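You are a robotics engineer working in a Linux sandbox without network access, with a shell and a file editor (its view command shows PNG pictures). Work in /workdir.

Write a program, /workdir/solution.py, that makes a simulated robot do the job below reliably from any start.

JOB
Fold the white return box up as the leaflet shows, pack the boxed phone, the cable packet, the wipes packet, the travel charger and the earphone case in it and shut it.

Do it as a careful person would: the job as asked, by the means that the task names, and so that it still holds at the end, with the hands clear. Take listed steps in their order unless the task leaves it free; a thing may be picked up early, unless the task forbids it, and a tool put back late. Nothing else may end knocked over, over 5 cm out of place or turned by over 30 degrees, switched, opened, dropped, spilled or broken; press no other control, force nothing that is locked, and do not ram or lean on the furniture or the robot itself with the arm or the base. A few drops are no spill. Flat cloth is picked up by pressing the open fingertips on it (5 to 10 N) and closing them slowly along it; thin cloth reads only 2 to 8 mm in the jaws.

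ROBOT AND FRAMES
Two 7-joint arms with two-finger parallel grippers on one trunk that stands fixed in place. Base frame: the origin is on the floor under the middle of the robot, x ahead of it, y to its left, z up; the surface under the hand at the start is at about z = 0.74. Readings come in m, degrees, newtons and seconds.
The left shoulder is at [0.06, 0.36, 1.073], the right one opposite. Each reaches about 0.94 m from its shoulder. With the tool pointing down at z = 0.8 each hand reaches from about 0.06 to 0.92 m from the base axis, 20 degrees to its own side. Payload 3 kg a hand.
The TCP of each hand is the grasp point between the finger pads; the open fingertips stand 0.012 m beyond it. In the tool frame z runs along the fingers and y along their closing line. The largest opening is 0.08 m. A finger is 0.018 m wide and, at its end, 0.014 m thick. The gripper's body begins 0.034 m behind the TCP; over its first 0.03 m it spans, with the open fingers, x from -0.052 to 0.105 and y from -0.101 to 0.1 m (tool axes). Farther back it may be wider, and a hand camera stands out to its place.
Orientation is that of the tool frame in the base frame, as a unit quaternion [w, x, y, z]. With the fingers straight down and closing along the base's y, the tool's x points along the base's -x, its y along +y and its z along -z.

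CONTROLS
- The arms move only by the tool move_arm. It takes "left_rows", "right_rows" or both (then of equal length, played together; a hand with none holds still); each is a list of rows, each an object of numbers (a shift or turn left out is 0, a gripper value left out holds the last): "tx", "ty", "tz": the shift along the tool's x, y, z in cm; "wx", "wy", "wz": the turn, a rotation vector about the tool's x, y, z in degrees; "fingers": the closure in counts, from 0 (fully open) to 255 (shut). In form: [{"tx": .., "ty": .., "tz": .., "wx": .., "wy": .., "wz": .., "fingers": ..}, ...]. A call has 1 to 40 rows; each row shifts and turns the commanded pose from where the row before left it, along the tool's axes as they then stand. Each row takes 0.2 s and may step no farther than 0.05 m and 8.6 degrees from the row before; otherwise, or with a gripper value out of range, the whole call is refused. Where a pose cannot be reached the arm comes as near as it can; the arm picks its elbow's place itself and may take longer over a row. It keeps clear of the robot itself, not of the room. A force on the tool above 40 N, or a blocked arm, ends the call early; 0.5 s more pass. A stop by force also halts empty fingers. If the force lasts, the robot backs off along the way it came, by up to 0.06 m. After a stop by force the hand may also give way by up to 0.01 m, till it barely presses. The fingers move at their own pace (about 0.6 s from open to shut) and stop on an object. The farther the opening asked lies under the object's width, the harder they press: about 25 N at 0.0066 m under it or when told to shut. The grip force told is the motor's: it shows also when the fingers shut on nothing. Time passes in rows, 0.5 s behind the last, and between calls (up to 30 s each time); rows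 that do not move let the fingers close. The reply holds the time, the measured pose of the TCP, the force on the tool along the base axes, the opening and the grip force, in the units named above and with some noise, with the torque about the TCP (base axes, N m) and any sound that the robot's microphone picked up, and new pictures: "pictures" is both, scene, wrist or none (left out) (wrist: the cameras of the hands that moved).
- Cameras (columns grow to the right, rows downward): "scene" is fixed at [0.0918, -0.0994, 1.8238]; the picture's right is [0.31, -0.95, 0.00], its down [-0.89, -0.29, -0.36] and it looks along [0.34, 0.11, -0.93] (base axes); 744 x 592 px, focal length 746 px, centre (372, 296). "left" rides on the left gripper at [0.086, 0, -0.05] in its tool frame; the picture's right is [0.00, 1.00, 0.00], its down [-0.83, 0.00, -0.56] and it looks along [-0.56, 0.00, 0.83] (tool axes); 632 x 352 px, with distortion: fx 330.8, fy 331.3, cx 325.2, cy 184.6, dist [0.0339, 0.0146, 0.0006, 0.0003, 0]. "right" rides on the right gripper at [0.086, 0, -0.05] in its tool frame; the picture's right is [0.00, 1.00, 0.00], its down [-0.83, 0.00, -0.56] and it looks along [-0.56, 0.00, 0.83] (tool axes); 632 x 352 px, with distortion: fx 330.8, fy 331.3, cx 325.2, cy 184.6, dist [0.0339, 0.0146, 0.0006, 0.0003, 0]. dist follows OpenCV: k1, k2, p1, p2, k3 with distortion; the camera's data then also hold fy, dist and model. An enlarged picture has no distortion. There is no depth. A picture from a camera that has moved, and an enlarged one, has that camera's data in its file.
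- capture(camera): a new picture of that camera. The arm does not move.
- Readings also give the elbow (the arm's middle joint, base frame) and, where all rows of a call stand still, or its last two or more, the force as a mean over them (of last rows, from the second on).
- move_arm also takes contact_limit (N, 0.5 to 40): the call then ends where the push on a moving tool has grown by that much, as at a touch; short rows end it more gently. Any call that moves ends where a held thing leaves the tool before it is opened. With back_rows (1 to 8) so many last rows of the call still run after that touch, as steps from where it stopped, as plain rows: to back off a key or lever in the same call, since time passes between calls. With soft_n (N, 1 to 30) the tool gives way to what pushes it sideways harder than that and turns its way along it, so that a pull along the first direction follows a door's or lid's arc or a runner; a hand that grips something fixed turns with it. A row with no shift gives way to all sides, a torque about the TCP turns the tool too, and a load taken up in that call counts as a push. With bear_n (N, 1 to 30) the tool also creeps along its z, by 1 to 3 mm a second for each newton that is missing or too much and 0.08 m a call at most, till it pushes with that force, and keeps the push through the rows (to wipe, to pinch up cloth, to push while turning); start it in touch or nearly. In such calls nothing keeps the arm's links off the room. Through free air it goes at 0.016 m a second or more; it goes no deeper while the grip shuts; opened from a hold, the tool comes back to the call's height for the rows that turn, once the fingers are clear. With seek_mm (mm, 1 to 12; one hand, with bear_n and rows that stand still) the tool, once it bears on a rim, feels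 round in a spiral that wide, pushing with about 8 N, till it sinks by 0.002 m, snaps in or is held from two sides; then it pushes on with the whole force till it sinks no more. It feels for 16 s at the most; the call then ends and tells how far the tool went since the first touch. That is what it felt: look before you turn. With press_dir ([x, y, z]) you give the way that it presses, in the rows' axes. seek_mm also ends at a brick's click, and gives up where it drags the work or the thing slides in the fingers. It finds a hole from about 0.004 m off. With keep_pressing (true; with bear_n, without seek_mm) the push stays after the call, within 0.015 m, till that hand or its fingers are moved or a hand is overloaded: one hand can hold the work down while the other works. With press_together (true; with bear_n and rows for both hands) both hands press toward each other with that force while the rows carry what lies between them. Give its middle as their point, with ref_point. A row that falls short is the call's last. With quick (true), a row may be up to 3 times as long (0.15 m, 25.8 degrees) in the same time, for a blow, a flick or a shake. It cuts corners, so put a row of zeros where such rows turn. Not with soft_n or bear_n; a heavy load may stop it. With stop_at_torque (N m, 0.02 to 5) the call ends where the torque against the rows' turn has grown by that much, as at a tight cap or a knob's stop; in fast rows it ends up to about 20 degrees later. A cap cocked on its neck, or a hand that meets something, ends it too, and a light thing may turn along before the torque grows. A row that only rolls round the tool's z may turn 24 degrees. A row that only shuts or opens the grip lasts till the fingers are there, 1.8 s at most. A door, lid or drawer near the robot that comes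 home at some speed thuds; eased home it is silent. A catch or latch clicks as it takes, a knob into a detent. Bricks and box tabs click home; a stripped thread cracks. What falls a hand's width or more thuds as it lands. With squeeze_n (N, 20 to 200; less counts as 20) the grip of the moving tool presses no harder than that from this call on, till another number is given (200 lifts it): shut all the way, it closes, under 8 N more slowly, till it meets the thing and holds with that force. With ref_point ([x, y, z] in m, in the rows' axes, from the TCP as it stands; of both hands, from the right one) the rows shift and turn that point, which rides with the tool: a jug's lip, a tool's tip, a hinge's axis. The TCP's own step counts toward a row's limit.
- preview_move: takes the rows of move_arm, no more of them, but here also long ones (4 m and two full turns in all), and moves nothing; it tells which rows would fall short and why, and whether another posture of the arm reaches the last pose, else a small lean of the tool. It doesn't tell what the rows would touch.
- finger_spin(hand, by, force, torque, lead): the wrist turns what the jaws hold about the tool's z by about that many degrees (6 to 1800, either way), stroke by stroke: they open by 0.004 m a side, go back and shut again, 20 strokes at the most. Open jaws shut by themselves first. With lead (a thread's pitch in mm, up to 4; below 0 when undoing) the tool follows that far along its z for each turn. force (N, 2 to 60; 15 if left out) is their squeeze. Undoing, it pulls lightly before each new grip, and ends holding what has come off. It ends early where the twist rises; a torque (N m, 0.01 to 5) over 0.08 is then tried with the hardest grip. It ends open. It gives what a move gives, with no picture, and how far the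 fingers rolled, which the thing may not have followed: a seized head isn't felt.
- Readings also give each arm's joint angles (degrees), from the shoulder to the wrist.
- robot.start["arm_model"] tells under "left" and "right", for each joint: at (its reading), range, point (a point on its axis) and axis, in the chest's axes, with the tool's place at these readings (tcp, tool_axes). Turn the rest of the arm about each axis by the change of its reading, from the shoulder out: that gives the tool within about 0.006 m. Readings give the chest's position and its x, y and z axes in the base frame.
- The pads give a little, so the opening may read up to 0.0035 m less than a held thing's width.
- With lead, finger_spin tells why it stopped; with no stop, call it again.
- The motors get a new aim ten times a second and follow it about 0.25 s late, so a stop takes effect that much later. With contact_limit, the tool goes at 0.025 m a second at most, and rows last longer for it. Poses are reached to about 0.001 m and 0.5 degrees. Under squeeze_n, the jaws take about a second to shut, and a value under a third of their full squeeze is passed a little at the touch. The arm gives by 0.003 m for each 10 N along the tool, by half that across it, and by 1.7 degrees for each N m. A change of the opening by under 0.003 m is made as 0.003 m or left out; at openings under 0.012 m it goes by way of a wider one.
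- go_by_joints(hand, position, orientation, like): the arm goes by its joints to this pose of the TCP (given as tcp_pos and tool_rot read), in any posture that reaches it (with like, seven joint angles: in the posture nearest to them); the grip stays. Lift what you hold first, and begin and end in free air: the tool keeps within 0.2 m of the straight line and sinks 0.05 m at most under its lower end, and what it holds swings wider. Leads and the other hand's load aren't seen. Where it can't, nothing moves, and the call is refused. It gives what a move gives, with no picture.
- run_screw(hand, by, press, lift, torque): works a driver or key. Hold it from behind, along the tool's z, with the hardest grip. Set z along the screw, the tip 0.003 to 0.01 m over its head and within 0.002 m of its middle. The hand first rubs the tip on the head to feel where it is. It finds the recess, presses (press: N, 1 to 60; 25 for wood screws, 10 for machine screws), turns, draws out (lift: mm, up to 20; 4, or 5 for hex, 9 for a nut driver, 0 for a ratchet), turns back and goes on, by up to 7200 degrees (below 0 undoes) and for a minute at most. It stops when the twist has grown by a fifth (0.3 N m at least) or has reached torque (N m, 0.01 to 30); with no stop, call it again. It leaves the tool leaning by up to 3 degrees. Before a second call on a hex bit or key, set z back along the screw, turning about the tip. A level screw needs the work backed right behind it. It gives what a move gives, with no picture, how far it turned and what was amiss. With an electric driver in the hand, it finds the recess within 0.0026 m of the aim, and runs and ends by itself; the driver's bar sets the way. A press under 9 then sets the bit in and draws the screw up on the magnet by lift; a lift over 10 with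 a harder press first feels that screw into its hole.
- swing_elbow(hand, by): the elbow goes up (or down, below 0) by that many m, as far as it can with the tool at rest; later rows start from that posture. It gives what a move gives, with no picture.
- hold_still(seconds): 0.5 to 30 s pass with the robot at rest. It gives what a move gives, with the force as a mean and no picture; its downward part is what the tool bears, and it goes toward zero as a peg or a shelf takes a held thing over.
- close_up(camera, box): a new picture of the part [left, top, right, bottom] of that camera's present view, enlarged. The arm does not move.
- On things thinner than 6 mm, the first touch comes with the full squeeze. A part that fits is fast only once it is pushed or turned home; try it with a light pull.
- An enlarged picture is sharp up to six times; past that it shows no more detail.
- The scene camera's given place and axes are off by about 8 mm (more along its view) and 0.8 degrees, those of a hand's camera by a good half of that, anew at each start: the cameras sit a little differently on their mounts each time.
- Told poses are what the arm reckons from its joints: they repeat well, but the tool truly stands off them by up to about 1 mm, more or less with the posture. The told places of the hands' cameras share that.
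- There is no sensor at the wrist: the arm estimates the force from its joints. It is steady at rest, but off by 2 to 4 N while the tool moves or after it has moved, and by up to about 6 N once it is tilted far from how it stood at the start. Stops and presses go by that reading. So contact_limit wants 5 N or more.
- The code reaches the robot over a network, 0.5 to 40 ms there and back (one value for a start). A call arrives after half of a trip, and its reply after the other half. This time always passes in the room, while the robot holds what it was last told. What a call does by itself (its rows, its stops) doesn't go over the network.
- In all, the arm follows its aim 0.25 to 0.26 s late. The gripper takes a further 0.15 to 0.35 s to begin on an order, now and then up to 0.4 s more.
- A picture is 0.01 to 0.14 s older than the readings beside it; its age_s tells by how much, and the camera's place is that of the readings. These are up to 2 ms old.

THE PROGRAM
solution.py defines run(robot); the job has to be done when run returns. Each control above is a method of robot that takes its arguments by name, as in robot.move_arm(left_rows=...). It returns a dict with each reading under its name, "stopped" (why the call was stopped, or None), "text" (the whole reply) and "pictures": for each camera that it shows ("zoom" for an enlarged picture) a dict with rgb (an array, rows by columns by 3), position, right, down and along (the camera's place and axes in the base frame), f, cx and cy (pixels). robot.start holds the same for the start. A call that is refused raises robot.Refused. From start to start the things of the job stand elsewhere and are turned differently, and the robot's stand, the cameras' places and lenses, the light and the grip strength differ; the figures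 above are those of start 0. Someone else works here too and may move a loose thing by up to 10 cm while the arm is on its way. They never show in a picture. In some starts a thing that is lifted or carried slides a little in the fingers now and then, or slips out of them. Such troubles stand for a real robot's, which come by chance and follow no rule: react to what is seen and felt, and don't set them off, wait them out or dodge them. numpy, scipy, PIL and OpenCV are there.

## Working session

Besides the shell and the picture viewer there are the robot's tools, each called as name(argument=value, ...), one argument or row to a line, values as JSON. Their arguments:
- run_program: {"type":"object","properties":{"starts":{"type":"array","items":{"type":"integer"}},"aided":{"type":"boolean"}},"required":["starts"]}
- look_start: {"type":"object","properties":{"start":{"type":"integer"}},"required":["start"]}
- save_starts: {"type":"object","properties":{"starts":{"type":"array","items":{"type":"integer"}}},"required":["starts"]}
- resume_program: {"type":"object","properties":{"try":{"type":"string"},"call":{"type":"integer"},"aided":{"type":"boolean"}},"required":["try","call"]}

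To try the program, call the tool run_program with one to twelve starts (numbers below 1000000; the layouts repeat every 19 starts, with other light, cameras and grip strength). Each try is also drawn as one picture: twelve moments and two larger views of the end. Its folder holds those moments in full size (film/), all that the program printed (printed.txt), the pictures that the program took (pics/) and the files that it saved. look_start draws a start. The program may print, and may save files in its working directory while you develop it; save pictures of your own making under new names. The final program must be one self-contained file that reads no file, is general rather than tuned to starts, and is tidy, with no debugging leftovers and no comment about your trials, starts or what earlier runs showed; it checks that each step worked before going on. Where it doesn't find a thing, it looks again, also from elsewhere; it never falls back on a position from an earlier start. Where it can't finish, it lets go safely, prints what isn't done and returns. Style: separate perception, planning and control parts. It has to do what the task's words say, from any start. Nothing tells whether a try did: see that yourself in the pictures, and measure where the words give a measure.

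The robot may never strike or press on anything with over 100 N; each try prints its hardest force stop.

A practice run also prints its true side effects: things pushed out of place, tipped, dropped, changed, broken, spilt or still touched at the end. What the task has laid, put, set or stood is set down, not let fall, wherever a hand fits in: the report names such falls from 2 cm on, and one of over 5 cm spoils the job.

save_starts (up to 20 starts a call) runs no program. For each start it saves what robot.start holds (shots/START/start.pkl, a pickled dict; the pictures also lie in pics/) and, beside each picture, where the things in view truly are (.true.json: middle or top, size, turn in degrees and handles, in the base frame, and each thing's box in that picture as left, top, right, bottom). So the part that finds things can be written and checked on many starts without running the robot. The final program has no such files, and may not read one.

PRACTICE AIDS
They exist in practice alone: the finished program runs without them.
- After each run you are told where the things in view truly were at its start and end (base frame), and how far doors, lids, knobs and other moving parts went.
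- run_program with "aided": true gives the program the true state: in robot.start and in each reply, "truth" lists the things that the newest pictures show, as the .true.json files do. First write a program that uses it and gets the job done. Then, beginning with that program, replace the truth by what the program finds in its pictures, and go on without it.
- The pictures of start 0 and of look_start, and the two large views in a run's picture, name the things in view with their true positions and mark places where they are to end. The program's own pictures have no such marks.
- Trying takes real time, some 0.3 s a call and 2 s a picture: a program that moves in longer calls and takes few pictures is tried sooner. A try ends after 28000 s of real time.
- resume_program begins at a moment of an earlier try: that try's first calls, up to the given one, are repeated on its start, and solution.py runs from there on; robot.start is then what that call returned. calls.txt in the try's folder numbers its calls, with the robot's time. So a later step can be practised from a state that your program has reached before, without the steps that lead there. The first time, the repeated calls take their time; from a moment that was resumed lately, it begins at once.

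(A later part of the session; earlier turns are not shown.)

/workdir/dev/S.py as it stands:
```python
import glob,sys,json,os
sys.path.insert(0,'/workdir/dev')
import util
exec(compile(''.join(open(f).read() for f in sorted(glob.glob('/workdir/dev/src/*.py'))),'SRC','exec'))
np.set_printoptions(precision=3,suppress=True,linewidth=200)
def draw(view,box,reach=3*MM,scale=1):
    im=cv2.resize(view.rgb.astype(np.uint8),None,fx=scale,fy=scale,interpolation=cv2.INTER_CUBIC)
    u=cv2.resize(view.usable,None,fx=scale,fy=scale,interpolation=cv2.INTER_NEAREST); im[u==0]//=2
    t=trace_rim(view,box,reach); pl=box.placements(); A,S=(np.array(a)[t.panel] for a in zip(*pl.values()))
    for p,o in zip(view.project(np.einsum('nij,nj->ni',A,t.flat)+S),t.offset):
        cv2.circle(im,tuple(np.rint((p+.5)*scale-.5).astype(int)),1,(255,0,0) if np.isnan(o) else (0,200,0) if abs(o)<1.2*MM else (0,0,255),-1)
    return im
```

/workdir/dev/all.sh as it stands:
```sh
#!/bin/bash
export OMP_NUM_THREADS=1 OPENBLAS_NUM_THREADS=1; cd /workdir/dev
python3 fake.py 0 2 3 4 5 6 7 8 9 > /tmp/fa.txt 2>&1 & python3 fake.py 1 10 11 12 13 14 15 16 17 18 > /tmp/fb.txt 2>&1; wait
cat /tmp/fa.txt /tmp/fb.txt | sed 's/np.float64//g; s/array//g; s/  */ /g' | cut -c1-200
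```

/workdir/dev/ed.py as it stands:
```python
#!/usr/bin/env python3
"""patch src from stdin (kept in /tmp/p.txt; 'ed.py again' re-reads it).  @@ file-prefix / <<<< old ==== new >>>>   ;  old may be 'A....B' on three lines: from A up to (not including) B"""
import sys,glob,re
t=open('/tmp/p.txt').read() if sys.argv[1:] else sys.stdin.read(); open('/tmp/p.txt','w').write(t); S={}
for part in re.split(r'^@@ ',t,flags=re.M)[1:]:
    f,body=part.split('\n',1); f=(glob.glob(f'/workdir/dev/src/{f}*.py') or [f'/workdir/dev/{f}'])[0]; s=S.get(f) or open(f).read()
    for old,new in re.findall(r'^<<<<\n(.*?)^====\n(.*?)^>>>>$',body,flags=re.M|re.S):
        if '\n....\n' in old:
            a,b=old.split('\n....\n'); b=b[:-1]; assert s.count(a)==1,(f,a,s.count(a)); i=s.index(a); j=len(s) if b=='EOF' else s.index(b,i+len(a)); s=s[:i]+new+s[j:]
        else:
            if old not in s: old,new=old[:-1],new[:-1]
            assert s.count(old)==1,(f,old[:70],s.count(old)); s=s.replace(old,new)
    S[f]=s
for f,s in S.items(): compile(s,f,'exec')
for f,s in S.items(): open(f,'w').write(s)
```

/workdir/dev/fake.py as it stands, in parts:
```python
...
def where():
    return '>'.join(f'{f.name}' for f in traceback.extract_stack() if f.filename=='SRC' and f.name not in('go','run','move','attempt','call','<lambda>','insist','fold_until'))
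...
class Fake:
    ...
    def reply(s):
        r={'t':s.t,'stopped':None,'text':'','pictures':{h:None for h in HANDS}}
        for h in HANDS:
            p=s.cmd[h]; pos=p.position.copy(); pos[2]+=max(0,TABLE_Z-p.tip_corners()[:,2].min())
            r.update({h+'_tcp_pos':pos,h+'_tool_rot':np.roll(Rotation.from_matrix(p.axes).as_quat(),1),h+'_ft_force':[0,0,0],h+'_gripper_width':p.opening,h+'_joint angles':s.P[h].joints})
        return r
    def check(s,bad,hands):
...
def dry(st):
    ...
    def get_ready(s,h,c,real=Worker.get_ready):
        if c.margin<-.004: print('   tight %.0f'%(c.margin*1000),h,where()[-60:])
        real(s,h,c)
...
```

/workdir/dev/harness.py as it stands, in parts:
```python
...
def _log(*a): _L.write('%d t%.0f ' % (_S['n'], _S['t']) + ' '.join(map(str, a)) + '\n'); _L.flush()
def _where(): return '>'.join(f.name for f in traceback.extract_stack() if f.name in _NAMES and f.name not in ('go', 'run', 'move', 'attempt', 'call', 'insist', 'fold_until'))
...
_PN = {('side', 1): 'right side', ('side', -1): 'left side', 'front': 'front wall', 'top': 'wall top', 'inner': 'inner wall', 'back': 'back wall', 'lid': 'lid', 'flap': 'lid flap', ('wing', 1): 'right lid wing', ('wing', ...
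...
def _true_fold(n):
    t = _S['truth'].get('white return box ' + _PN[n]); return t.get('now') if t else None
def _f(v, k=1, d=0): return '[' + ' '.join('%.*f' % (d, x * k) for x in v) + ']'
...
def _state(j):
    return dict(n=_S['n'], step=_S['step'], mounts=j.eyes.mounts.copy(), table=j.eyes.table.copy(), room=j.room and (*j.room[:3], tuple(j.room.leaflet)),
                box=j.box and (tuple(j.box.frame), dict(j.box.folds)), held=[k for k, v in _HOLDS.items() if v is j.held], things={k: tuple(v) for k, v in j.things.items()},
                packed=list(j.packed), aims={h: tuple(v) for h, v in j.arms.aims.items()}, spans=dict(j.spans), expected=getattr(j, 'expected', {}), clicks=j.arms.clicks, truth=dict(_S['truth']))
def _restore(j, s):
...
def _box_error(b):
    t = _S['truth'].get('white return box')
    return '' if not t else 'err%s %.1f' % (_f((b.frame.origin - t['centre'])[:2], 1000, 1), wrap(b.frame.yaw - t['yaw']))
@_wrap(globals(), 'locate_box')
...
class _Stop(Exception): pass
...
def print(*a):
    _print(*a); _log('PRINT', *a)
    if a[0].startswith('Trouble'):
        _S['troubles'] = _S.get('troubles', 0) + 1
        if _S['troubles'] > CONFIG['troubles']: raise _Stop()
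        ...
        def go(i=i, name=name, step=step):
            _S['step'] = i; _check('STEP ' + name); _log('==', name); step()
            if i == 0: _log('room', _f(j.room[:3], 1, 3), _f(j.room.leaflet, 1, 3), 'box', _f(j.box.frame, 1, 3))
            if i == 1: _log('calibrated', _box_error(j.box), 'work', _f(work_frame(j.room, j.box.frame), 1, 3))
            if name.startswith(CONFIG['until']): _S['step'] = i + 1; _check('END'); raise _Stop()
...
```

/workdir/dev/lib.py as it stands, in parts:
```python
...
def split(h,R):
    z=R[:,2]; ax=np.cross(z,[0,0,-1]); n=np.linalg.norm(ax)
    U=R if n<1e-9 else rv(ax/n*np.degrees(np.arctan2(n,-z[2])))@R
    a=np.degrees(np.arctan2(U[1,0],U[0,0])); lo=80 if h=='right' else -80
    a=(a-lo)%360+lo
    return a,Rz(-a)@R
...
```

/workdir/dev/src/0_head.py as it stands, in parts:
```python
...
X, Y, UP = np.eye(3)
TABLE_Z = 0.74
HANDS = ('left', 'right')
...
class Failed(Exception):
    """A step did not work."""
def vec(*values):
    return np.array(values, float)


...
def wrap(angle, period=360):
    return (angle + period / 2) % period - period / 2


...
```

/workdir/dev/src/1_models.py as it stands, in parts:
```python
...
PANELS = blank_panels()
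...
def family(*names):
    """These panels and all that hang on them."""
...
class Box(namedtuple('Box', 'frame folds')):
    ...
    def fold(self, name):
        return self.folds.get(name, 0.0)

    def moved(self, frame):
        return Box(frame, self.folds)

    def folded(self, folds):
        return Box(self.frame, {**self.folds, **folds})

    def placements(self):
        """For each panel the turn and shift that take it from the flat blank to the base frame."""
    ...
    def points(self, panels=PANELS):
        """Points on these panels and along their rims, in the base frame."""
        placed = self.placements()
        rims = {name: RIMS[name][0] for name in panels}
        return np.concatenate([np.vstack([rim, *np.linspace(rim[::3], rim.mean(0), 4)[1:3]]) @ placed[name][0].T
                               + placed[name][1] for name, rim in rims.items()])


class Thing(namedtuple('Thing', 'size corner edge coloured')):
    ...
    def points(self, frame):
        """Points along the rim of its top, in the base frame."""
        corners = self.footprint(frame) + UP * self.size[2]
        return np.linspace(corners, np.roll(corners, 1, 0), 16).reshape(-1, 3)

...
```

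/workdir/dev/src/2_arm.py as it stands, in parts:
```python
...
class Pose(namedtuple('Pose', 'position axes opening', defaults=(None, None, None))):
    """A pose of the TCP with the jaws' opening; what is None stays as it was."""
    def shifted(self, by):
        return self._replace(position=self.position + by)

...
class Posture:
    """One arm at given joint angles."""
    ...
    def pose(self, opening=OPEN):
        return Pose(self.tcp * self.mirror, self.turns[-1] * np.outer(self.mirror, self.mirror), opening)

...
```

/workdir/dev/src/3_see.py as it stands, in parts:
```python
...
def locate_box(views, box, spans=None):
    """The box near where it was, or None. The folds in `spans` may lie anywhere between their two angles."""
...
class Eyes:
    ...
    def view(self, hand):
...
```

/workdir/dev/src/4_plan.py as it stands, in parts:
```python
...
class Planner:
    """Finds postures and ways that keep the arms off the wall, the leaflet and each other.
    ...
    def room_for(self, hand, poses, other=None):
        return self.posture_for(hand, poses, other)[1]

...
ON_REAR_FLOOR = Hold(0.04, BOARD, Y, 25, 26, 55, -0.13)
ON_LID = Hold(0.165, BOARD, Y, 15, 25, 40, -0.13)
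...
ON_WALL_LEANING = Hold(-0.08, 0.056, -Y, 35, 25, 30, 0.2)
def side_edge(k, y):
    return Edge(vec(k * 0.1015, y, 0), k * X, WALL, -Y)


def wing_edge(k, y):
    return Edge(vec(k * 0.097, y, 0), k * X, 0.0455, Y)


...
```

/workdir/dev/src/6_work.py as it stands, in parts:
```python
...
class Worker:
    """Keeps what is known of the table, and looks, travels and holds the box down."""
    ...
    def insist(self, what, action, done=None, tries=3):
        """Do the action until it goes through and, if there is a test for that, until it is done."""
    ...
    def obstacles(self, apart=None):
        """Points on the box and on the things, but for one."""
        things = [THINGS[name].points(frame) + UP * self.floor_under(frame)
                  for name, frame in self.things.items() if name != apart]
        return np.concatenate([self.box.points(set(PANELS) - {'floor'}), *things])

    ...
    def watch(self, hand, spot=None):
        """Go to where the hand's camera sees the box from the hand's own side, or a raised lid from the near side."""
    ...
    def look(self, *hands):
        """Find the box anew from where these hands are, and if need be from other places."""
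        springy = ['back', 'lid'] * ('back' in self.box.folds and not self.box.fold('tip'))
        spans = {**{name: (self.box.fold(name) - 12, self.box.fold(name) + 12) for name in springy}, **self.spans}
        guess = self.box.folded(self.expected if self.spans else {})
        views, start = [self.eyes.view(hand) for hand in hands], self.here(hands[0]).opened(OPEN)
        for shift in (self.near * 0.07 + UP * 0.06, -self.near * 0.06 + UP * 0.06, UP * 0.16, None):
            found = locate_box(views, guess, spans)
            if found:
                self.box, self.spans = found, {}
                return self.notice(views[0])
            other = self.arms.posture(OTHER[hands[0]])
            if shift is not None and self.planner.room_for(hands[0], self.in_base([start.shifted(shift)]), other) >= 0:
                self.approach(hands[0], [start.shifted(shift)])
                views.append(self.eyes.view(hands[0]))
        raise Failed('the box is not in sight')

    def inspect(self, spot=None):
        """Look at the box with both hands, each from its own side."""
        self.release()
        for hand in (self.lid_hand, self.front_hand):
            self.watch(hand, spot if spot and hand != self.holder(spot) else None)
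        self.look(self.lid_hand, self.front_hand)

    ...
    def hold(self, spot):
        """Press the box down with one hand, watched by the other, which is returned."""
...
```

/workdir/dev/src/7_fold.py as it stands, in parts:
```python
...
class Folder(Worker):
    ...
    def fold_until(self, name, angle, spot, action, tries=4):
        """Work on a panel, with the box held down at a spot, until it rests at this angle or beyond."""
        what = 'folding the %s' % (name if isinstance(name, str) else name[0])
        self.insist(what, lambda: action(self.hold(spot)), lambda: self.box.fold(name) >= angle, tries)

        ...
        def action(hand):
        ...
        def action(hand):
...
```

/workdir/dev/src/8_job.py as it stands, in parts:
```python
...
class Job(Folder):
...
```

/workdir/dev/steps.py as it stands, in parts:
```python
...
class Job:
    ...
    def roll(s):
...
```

```bash
cd /workdir/dev; python3 ed.py <<'E'
@@ 6
<<<<
        self.things, self.packed, self.spans = {}, [], {}
====
        self.things, self.packed = {}, []
        self.expected = {}  # the folds that are being worked on, with the angles that they should get
>>>>
<<<<
    def expect(self, folds):
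....
        views, start =
====
    def look(self, *hands):
        """Find the box anew from where these hands are, and if need be from other places."""
        guess = self.box.folded(self.expected)
        springy = ['back', 'lid'] * ('back' in guess.folds and not guess.fold('tip'))
        angles = {name: (self.box.fold(name), guess.fold(name)) for name in [*self.expected, *springy]}
        spans = {name: (min(pair) - 10, max(pair) + 12) for name, pair in angles.items()}
>>>>
<<<<
                self.box, self.spans = found, {}
====
                self.box, self.expected = found, {}
>>>>
<<<<
        return np.concatenate([self.box.points(set(PANELS) - {'floor'}), *things])
====
        folding = [self.box.folded(self.expected).points(family(*self.expected))] if self.expected else []
        return np.concatenate([self.box.points(set(PANELS) - {'floor'}), *folding, *things])
>>>>
<<<<
        spot, slope = spot or self.held, self.box.fold('back') + self.box.fold('lid')
====
        spot, box = spot or self.held, self.box.folded(self.expected)
        slope = box.fold('back') + box.fold('lid')
>>>>
<<<<
        height = max(0.16, self.box.points()[:, 2].max() - TABLE_Z + 0.06)
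====
        height = max(0.16, self.obstacles()[:, 2].max() - TABLE_Z + 0.06)
>>>>
@@ 7
<<<<
    def fold_until(self, name, angle, spot, action, tries=4):
....
    def lift(
====
    def fold_until(self, name, angle, spot, action, expected):
        """Work on a panel, with the box held down at a spot, until it rests at this angle or beyond."""
        def attempt():
            hand = self.hold(spot)
            if not done():
                self.expected = expected
                action(hand)
                self.watch(hand)
                self.look(hand)

        def done():
            return self.box.fold(name) >= angle

        self.insist('folding the %s' % (name if isinstance(name, str) else name[0]), attempt, done, 5)

>>>>
<<<<
            self.look(hand, {name: 20})

        self.fold_until(name, angle, spot, action)
====

        self.fold_until(name, angle, spot, action, {name: 20})
>>>>
<<<<
            self.look(hand, {name: angle + 4})

        self.fold_until(name, angle, spot, action)
====
            self.box = self.box.folded({ear: -15 for ear in family(name) - {name}})

        self.fold_until(name, angle, spot, action, {name: angle + 4})
>>>>
<<<<
side_edge(k, 0.02), ON_LID, 151, 79)
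====
side_edge(k, 0.02), ON_LID, 160, 84)
>>>>
<<<<
            self.look(hand, {name: 90})
====
>>>>
<<<<
            self.fold_until(name, 80, spot, action)
====
            self.fold_until(name, 80, spot, action, {name: 90})
>>>>
<<<<
            self.look(hand, {'front': 44, 'inner': 30})
====
>>>>
<<<<
        self.fold_until('front', 30, ON_REAR_FLOOR, action)
====
        self.fold_until('front', 30, ON_REAR_FLOOR, action, {'front': 45, 'inner': 28})
>>>>
<<<<
            self.box = self.box.folded({'top': 82, 'inner': 98, ('side', 1): 88, ('side', -1): 88})
....
    def raise_lid(
====
            if self.arms.clicks >= clicks + 2:
                self.box, self.expected = self.box.folded(LOCKED), {}

        self.fold_until('front', LOCKED['front'], ON_LID, action, {'front': 55, 'inner': 90})

>>>>
<<<<
            self.box = self.box.folded({'back': 24, 'lid': 10})
            self.look(hand)
====
>>>>
<<<<
        self.fold_until('back', 15, ON_WALL_LEANING, action)
====
        self.fold_until('back', 12, ON_WALL_LEANING, action, {'back': 21, 'lid': 10})
>>>>
<<<<
wing_edge(k, 0.206)
====
wing_edge(k, 0.226)
>>>>
<<<<
wing_edge(k, 0.235)
====
wing_edge(k, 0.253)
>>>>
<<<<
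            self.look(hand, {'back': 36, 'lid': 20})

        self.fold_until('lid', 12, ON_WALL_LEANING, action)
====

        self.fold_until('lid', 14, ON_WALL_LEANING, action, {'back': 36, 'lid': 20})
>>>>
<<<<
        self.go(hand, [first.shifted(UP * 0.04), first])
====
        self.go(hand, [first.shifted(UP * 0.04), first])
        self.expected = {'back': 90, 'lid': 90}
>>>>
<<<<
        self.look(front, {'back': 90, 'lid': 90})
====
        self.watch(front)
        self.look(front)
>>>>
<<<<
CREASE_TIME = 5  # seconds that a fold is kept over-bent, so that it springs back less
====
CREASE_TIME = 6  # seconds that a fold is kept over-bent, so that it springs back less
LOCKED = {'front': 90, 'top': 87, 'inner': 93, ('side', 1): 89, ('side', -1): 89}
>>>>
@@ 8
<<<<
    def has_room(self, hand, poses, least=0.0):
....
    def carry_way(
====
    def has_room(self, hand, poses, least=0.0):
        return self.planner.room_for(hand, poses) >= least

>>>>
<<<<
                self.look(hand, move=False)
====
                found = locate_box([self.eyes.view(eye) for eye in HANDS], self.box)
                if not found:
                    raise Failed('the box is not in sight')
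                self.box = found
>>>>
<<<<
        for hand in hands:
            self.watch(hand)
        self.look(self.front_hand, move=False)
====
        self.inspect()
>>>>
<<<<
        self.box = self.box.moved(target)
====
        self.box = self.box.moved(target)
>>>>
<<<<
                    self.planner = Planner(self.room)
====
                    self.planner, self.eyes.table_edge = Planner(self.room), self.room.near
>>>>
@@ harness.py
<<<<
 spans=dict(j.spans), expected=getattr(j, 'expected', {}),
====
 expected=dict(j.expected),
>>>>
<<<<
; j.spans, j.expected = s.get('spans', {}), s.get('expected', {})
====
; j.expected = s.get('expected', {})
>>>>
<<<<
j.planner = Planner(j.room)
====
j.planner = Planner(j.room); j.eyes.table_edge = j.room.near
>>>>
<<<<
        if n in ranges or (t is not None and abs(t - v) > 4):
====
        if n in ranges or (t is not None and abs(t - v) > 4 and _S['truth']['white return box ' + _PN[n]]['n'] > _S['n'] - 2 and not (n == 'back' and b.fold('tip'))):
>>>>
<<<<
    if parts or moved > 2 or 'hold' not in _where(): _log('look', _where().split('>')[-2:][0],
====
    if parts or moved > 2 or 'hold' not in _where(): _log('look', _where().split('>')[-2:][0] if 'hold' not in _where() else 'hold',
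>>>>
<<<<
    return '' if not t else 'err%s %.1f' % (_f((b.frame.origin - t['centre'])[:2], 1000, 1), wrap(b.frame.yaw - t['yaw']))
====
    a, c = b.placements()['floor']
    return '' if not t else 'err%s %.1f' % (_f(((c + a @ vec(0, 0, .0015) - t['centre']) @ b.frame.axes)[:2], 1000, 1), wrap(b.frame.yaw - t['yaw']))
>>>>
@@ fake.py
<<<<
    def get_ready(s,h,c,real=Worker.get_ready):
....
    real=Job.put
====
    def posture_for(s,h,*a,**k):
        r=RP(s,h,*a,**k)
        if r[1]<-.004 and sys._getframe(1).f_code.co_name=='travel': print('   tight %.0f'%(r[1]*1000),h,where()[-60:])
        return r
    def trip(s,*a):
        r=RT(s,*a)
        if r[1]<-.002: print('   tight trip %.0f'%(r[1]*1000),a[0].hand,len(r[0]),where()[-60:])
        return r
    Planner.posture_for=posture_for; Planner.trip=trip
>>>>
<<<<
real_find_room=find_room
====
real_find_room=find_room; RP=Planner.posture_for; RT=Planner.trip
>>>>
<<<<
        if dev>.03: bad['dev']=(round(float(dev),3),q0.round(),np.round(like))
====
        assert dev_end<.002,dev_end
>>>>
<<<<
        for f in np.linspace(0,1,8):
....
        assert dev_end
====
        for f in np.linspace(0,1,8):
            s.P[hand]=P=Posture(hand,q0+(np.array(like)-q0)*f); s.cmd[hand]=P.pose(s.cmd[hand].opening); s.check(bad,[hand])
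        dev_end=np.linalg.norm(s.cmd[hand].position-position); s.cmd[hand]=Pose(np.array(position),Rotation.from_quat(np.roll(orientation,-1)).as_matrix(),s.cmd[hand].opening)
>>>>
<<<<
    def hold_still(s,seconds): s.n+=1; s.t+=seconds; return s.reply()
====
    def hold_still(s,seconds): s.n+=1; s.t+=seconds; return dict(s.reply(),text='click click' if seconds==1 else '')
>>>>
E
sed -i 's/| cut -c1-200/| grep -v " park " | cut -c1-150/' all.sh; ./all.sh
```

```text
START 0 [ 0.286 -0.57 0.47 ] [0.67 0.06 0. ] box [0.46 0.03] 163.0 work [ 0.418 0.035 180. ]
 tight trip -6 right 3 place_blank>shift_blank>retire>visit>travel
 73 place_blank>shift_blank>retire>visit>travel>swing {'arms': 0.018}
 tight -16 left place_blank>shift_blank>travel
 FAILED lay the flat box between the hands ('Trouble moving the flat box: the left arm has no room there.', 'place_blank') 
 end t=89 calls=77 pics=20 cpu=35
START 2 [ 0.386 -0.582 0.526] [0.84 0.03 7. ] box [ 0.57 -0.01] 4.0 work [ 0.572 -0.035 0. ]
 tight -11 left raise_lid>lift>action>approach>travel
 281 raise_lid>lift>action {'hands': 0.008}
 282 raise_lid>lift>action {'hands': -0.003}
 tight -10 left shut>tuck_lid>approach>travel
 end t=742 calls=523 pics=98 cpu=13
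START 3 [ 0.382 -0.582 0.53 ] [0.85 0.01 2. ] box [0.66 0.03] -175.0 work [ 0.568 0.035 -180. ]
 tight -11 right raise_lid>lift>action>approach>travel
 294 raise_lid>lift>action {'hands': 0.008}
 295 raise_lid>lift>action {'hands': -0.003}
 421 pack>action>move_thing>travel>swing {'right play': 2.529}
 422 pack>action>move_thing>travel>swing {'right play': 2.529}
 tight -11 right shut>tuck_lid>approach>travel
 end t=768 calls=551 pics=102 cpu=19
START 4 [ 0.322 -0.57 0.448] [ 0.72 0.08 -6. ] box [ 0.53 -0.01] -171.0 work [ 0.454 0.035 -180. ]
 tight -11 left place_blank>shift_blank>travel
 slow lay the flat box between the hands 39
 tight -7 left fold_ears>action>approach>travel
 tight -11 right raise_lid>lift>action>approach>travel
 299 raise_lid>lift>action {'hands': 0.008}
 300 raise_lid>lift>action {'hands': -0.003}
 tight -13 right fold_lid_rims>lift>action>approach>travel
 FAILED fold the lid's wings and flap ('Trouble folding the wing: the right arm has no room there.', 'fold_lid_rims>lift') 
 end t=473 calls=345 pics=69 cpu=44
START 5 [ 0.458 -0.602 0.522] [ 0.95 -0.07 2. ] box [ 0.61 -0.05] 20.0 work [ 0.59 -0.035 0. ]
 tight -11 left raise_lid>lift>action>approach>travel
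 255 raise_lid>lift>action {'hands': 0.008}
 256 raise_lid>lift>action {'hands': -0.003}
 FAILED pack the cable packet ('Trouble packing the cable packet: there is no way to move the cable packet.', 'pack') 
 end t=557 calls=399 pics=82 cpu=8
START 6 [ 0.382 -0.582 0.526] [ 0.82 -0.06 -8. ] box [ 0.57 -0.01] -168.0 work [ 0.568 0.035 -180. ]
 tight -11 right raise_lid>lift>action>approach>travel
 278 raise_lid>lift>action {'hands': 0.008}
 279 raise_lid>lift>action {'hands': -0.003}
 389 pack>action>move_thing>travel>swing {'right play': 2.892}
 390 pack>action>move_thing>travel>swing {'right play': 2.892}
 tight -11 right shut>tuck_lid>approach>travel
 end t=733 calls=518 pics=98 cpu=13
START 7 [ 0.386 -0.682 0.426] [ 0.84 -0.01 -5. ] box [ 0.62 -0.1 ] 163.0 work [ 0.572 0.035 180. ]
 tight -11 right raise_lid>lift>action>approach>travel
 296 raise_lid>lift>action {'hands': 0.008}
 297 raise_lid>lift>action {'hands': -0.003}
 tight -10 right shut>tuck_lid>approach>travel
 end t=762 calls=537 pics=100 cpu=12
START 8 [ 0.29 -0.582 0.526] [ 0.77 -0.08 0. ] box [ 0.5 -0.01] 177.0 work [ 0.53 0.035 180. ]
 tight trip -8 right 3 place_blank>shift_blank>retire>visit>travel
 58 place_blank>shift_blank>retire>visit>travel>swing {'arms': 0.016}
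 tight -12 right place_blank>shift_blank>travel
 FAILED lay the flat box between the hands ('Trouble moving the flat box: the right arm has no room there.', 'place_blank') 
 end t=74 calls=62 pics=18 cpu=21
START 9 [ 0.286 -0.678 0.43 ] [ 0.76 -0.15 3. ] box [ 0.5 -0.01] -157.0 work [ 0.514 0.035 -180. ]
 tight -5 left fold_ears>action>approach>travel
 tight -11 right raise_lid>lift>action>approach>travel
 274 raise_lid>lift>action {'hands': 0.008}
 275 raise_lid>lift>action {'hands': -0.003}
 tight -5 right fold_lid_rims>lift>action>approach>travel
 tight -5 right pack>action>move_thing>travel
 slow pack the travel charger 16
 tight -20 right shut>tuck_lid>approach>travel
 FAILED shut the box ('Trouble shutting the lid: the right arm has no room there.', 'shut') 
 end t=706 calls=507 pics=99 cpu=27
START 1 [ 0.33 -0.68 0.454] [ 0.8 -0.05 0. ] box [ 0.53 -0.16] -173.0 work [ 0.531 0.035 -180. ]
 tight -11 right raise_lid>lift>action>approach>travel
 287 raise_lid>lift>action {'hands': 0.008}
 288 raise_lid>lift>action {'hands': -0.003}
 tight -18 right shut>tuck_lid>approach>travel
 FAILED shut the box ('Trouble shutting the lid: the right arm has no room there.', 'shut') 
 end t=731 calls=534 pics=103 cpu=15
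START 10 [ 0.386 -0.582 0.526] [0.85 0.01 0. ] box [0.55 0. ] 167.0 work [ 0.572 0.035 180. ]
 tight -10 right place_blank>shift_blank>travel
 tight -11 right raise_lid>lift>action>approach>travel
 281 raise_lid>lift>action {'hands': 0.008}
 282 raise_lid>lift>action {'hands': -0.003}
 tight -10 right shut>tuck_lid>approach>travel
 end t=746 calls=522 pics=98 cpu=14
START 11 [ 0.438 -0.686 0.422] [ 0.88 -0.18 -3. ] box [ 0.62 -0.08] -176.0 work [ 0.609 0.035 -180. ]
 tight -4 right fold_ears>action>approach>travel
 tight -11 right raise_lid>lift>action>approach>travel
 286 raise_lid>lift>action {'hands': 0.008}
 287 raise_lid>lift>action {'hands': -0.003}
 end t=739 calls=527 pics=100 cpu=13
START 12 [ 0.282 -0.57 0.394] [ 0.74 -0.13 -8. ] box [ 0.52 -0.16] 159.0 work [ 0.507 0.035 180. ]
 tight -6 left blank>shift_blank>make_room>park><genexpr>>move_thing>travel
 FAILED lay the flat box between the hands ('Trouble moving the flat box: the hands have no room to move the box.', 'place_blank') 
 end t=78 calls=68 pics=19 cpu=21
START 13 [ 0.334 -0.682 0.426] [ 0.76 -0.03 -7. ] box [ 0.56 -0.04] 166.0 work [ 0.514 0.035 180. ]
 tight -12 right place_blank>shift_blank>travel
 FAILED lay the flat box between the hands ('Trouble moving the flat box: the right arm has no room there.', 'place_blank') 
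 end t=67 calls=58 pics=18 cpu=2
START 14 [ 0.298 -0.57 0.494] [ 0.75 -0.04 -4. ] box [ 0.55 -0.05] 170.0 work [ 0.502 0.035 180. ]
 71 place_blank>shift_blank>slide {'left play': -6.134}
 74 place_blank>shift_blank>inspect>watch>visit>travel>swing {'left play': -6.134}
 75 place_blank>shift_blank>inspect>watch>visit>travel>swing {'left play': -6.134}
 tight -5 left fold_ears>action>approach>travel
 tight -11 right raise_lid>lift>action>approach>travel
 279 raise_lid>lift>action {'hands': 0.008}
 280 raise_lid>lift>action {'hands': -0.003}
 tight -6 right fold_lid_rims>lift>action>approach>travel
 tight -5 right fold_lid_rims>bend>action>approach>travel
 tight -5 right pack>action>move_thing>travel
 slow pack the wipes packet 14
 tight -5 left pack>action>move_thing>travel
 slow pack the boxed phone 19
 tight -22 right shut>tuck_lid>approach>travel
 FAILED shut the box ('Trouble shutting the lid: the right arm has no room there.', 'shut') 
 end t=715 calls=523 pics=101 cpu=47
START 15 [ 0.334 -0.57 0.478] [ 0.74 0.04 -11. ] box [ 0.5 -0.05] 148.0 work [ 0.466 0.035 180. ]
 71 place_blank>shift_blank>slide {'left play': -12.006}
 74 place_blank>shift_blank>inspect>watch>visit>travel>swing {'left play': -12.006}
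 75 place_blank>shift_blank>inspect>watch>visit>travel>swing {'left play': -12.006}
 slow lay the flat box between the hands 15
 tight -6 left fold_ears>action>approach>travel
 tight -11 right raise_lid>lift>action>approach>travel
 284 raise_lid>lift>action {'hands': 0.008}
 285 raise_lid>lift>action {'hands': -0.003}
 tight -11 right fold_lid_rims>lift>action>approach>travel
 tight -10 right fold_lid_rims>bend>action>approach>travel
 tight -5 right pack>action>move_thing>travel
 tight -4 left pack>action>move_thing>travel
 tight -24 right shut>tuck_lid>approach>travel
 FAILED shut the box ('Trouble shutting the lid: the right arm has no room there.', 'shut') 
 end t=722 calls=508 pics=97 cpu=27
START 16 [ 0.394 -0.646 0.478] [ 0.85 -0.03 -8. ] box [ 0.66 -0.03] 167.0 work [ 0.58 0.035 180. ]
 tight -11 right raise_lid>lift>action>approach>travel
 310 raise_lid>lift>action {'hands': 0.008}
 311 raise_lid>lift>action {'hands': -0.003}
 tight -8 right shut>tuck_lid>approach>travel
 end t=766 calls=548 pics=102 cpu=14
START 17 [ 0.386 -0.634 0.478] [ 0.77 -0.15 -4. ] box [0.54 0. ] -176.0 work [ 0.518 0.035 -180. ]
 tight -4 left fold_ears>action>approach>travel
 tight -11 right raise_lid>lift>action>approach>travel
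 276 raise_lid>lift>action {'hands': 0.008}
 277 raise_lid>lift>action {'hands': -0.003}
 tight -4 right fold_lid_rims>lift>action>approach>travel
 tight -20 right shut>tuck_lid>approach>travel
 FAILED shut the box ('Trouble shutting the lid: the right arm has no room there.', 'shut') 
 end t=715 calls=512 pics=99 cpu=13
START 18 [ 0.45 -0.646 0.382] [ 0.9 -0.14 0. ] box [ 0.61 -0.04] 168.0 work [ 0.582 0.035 180. ]
 tight -11 right raise_lid>lift>action>approach>travel
 276 raise_lid>lift>action {'hands': 0.008}
 277 raise_lid>lift>action {'hands': -0.003}
 FAILED pack the cable packet ('Trouble packing the cable packet: there is no way to move the cable packet.', 'pack') 
 end t=603 calls=433 pics=86 cpu=12
```

```bash
cd /workdir; wc -l dev/src/*
```

```text
   108 dev/src/0_head.py
   151 dev/src/1_models.py
   155 dev/src/2_arm.py
   410 dev/src/3_see.py
   455 dev/src/4_plan.py
    80 dev/src/5_arms.py
   217 dev/src/6_work.py
   194 dev/src/7_fold.py
   306 dev/src/8_job.py
  2076 total
```

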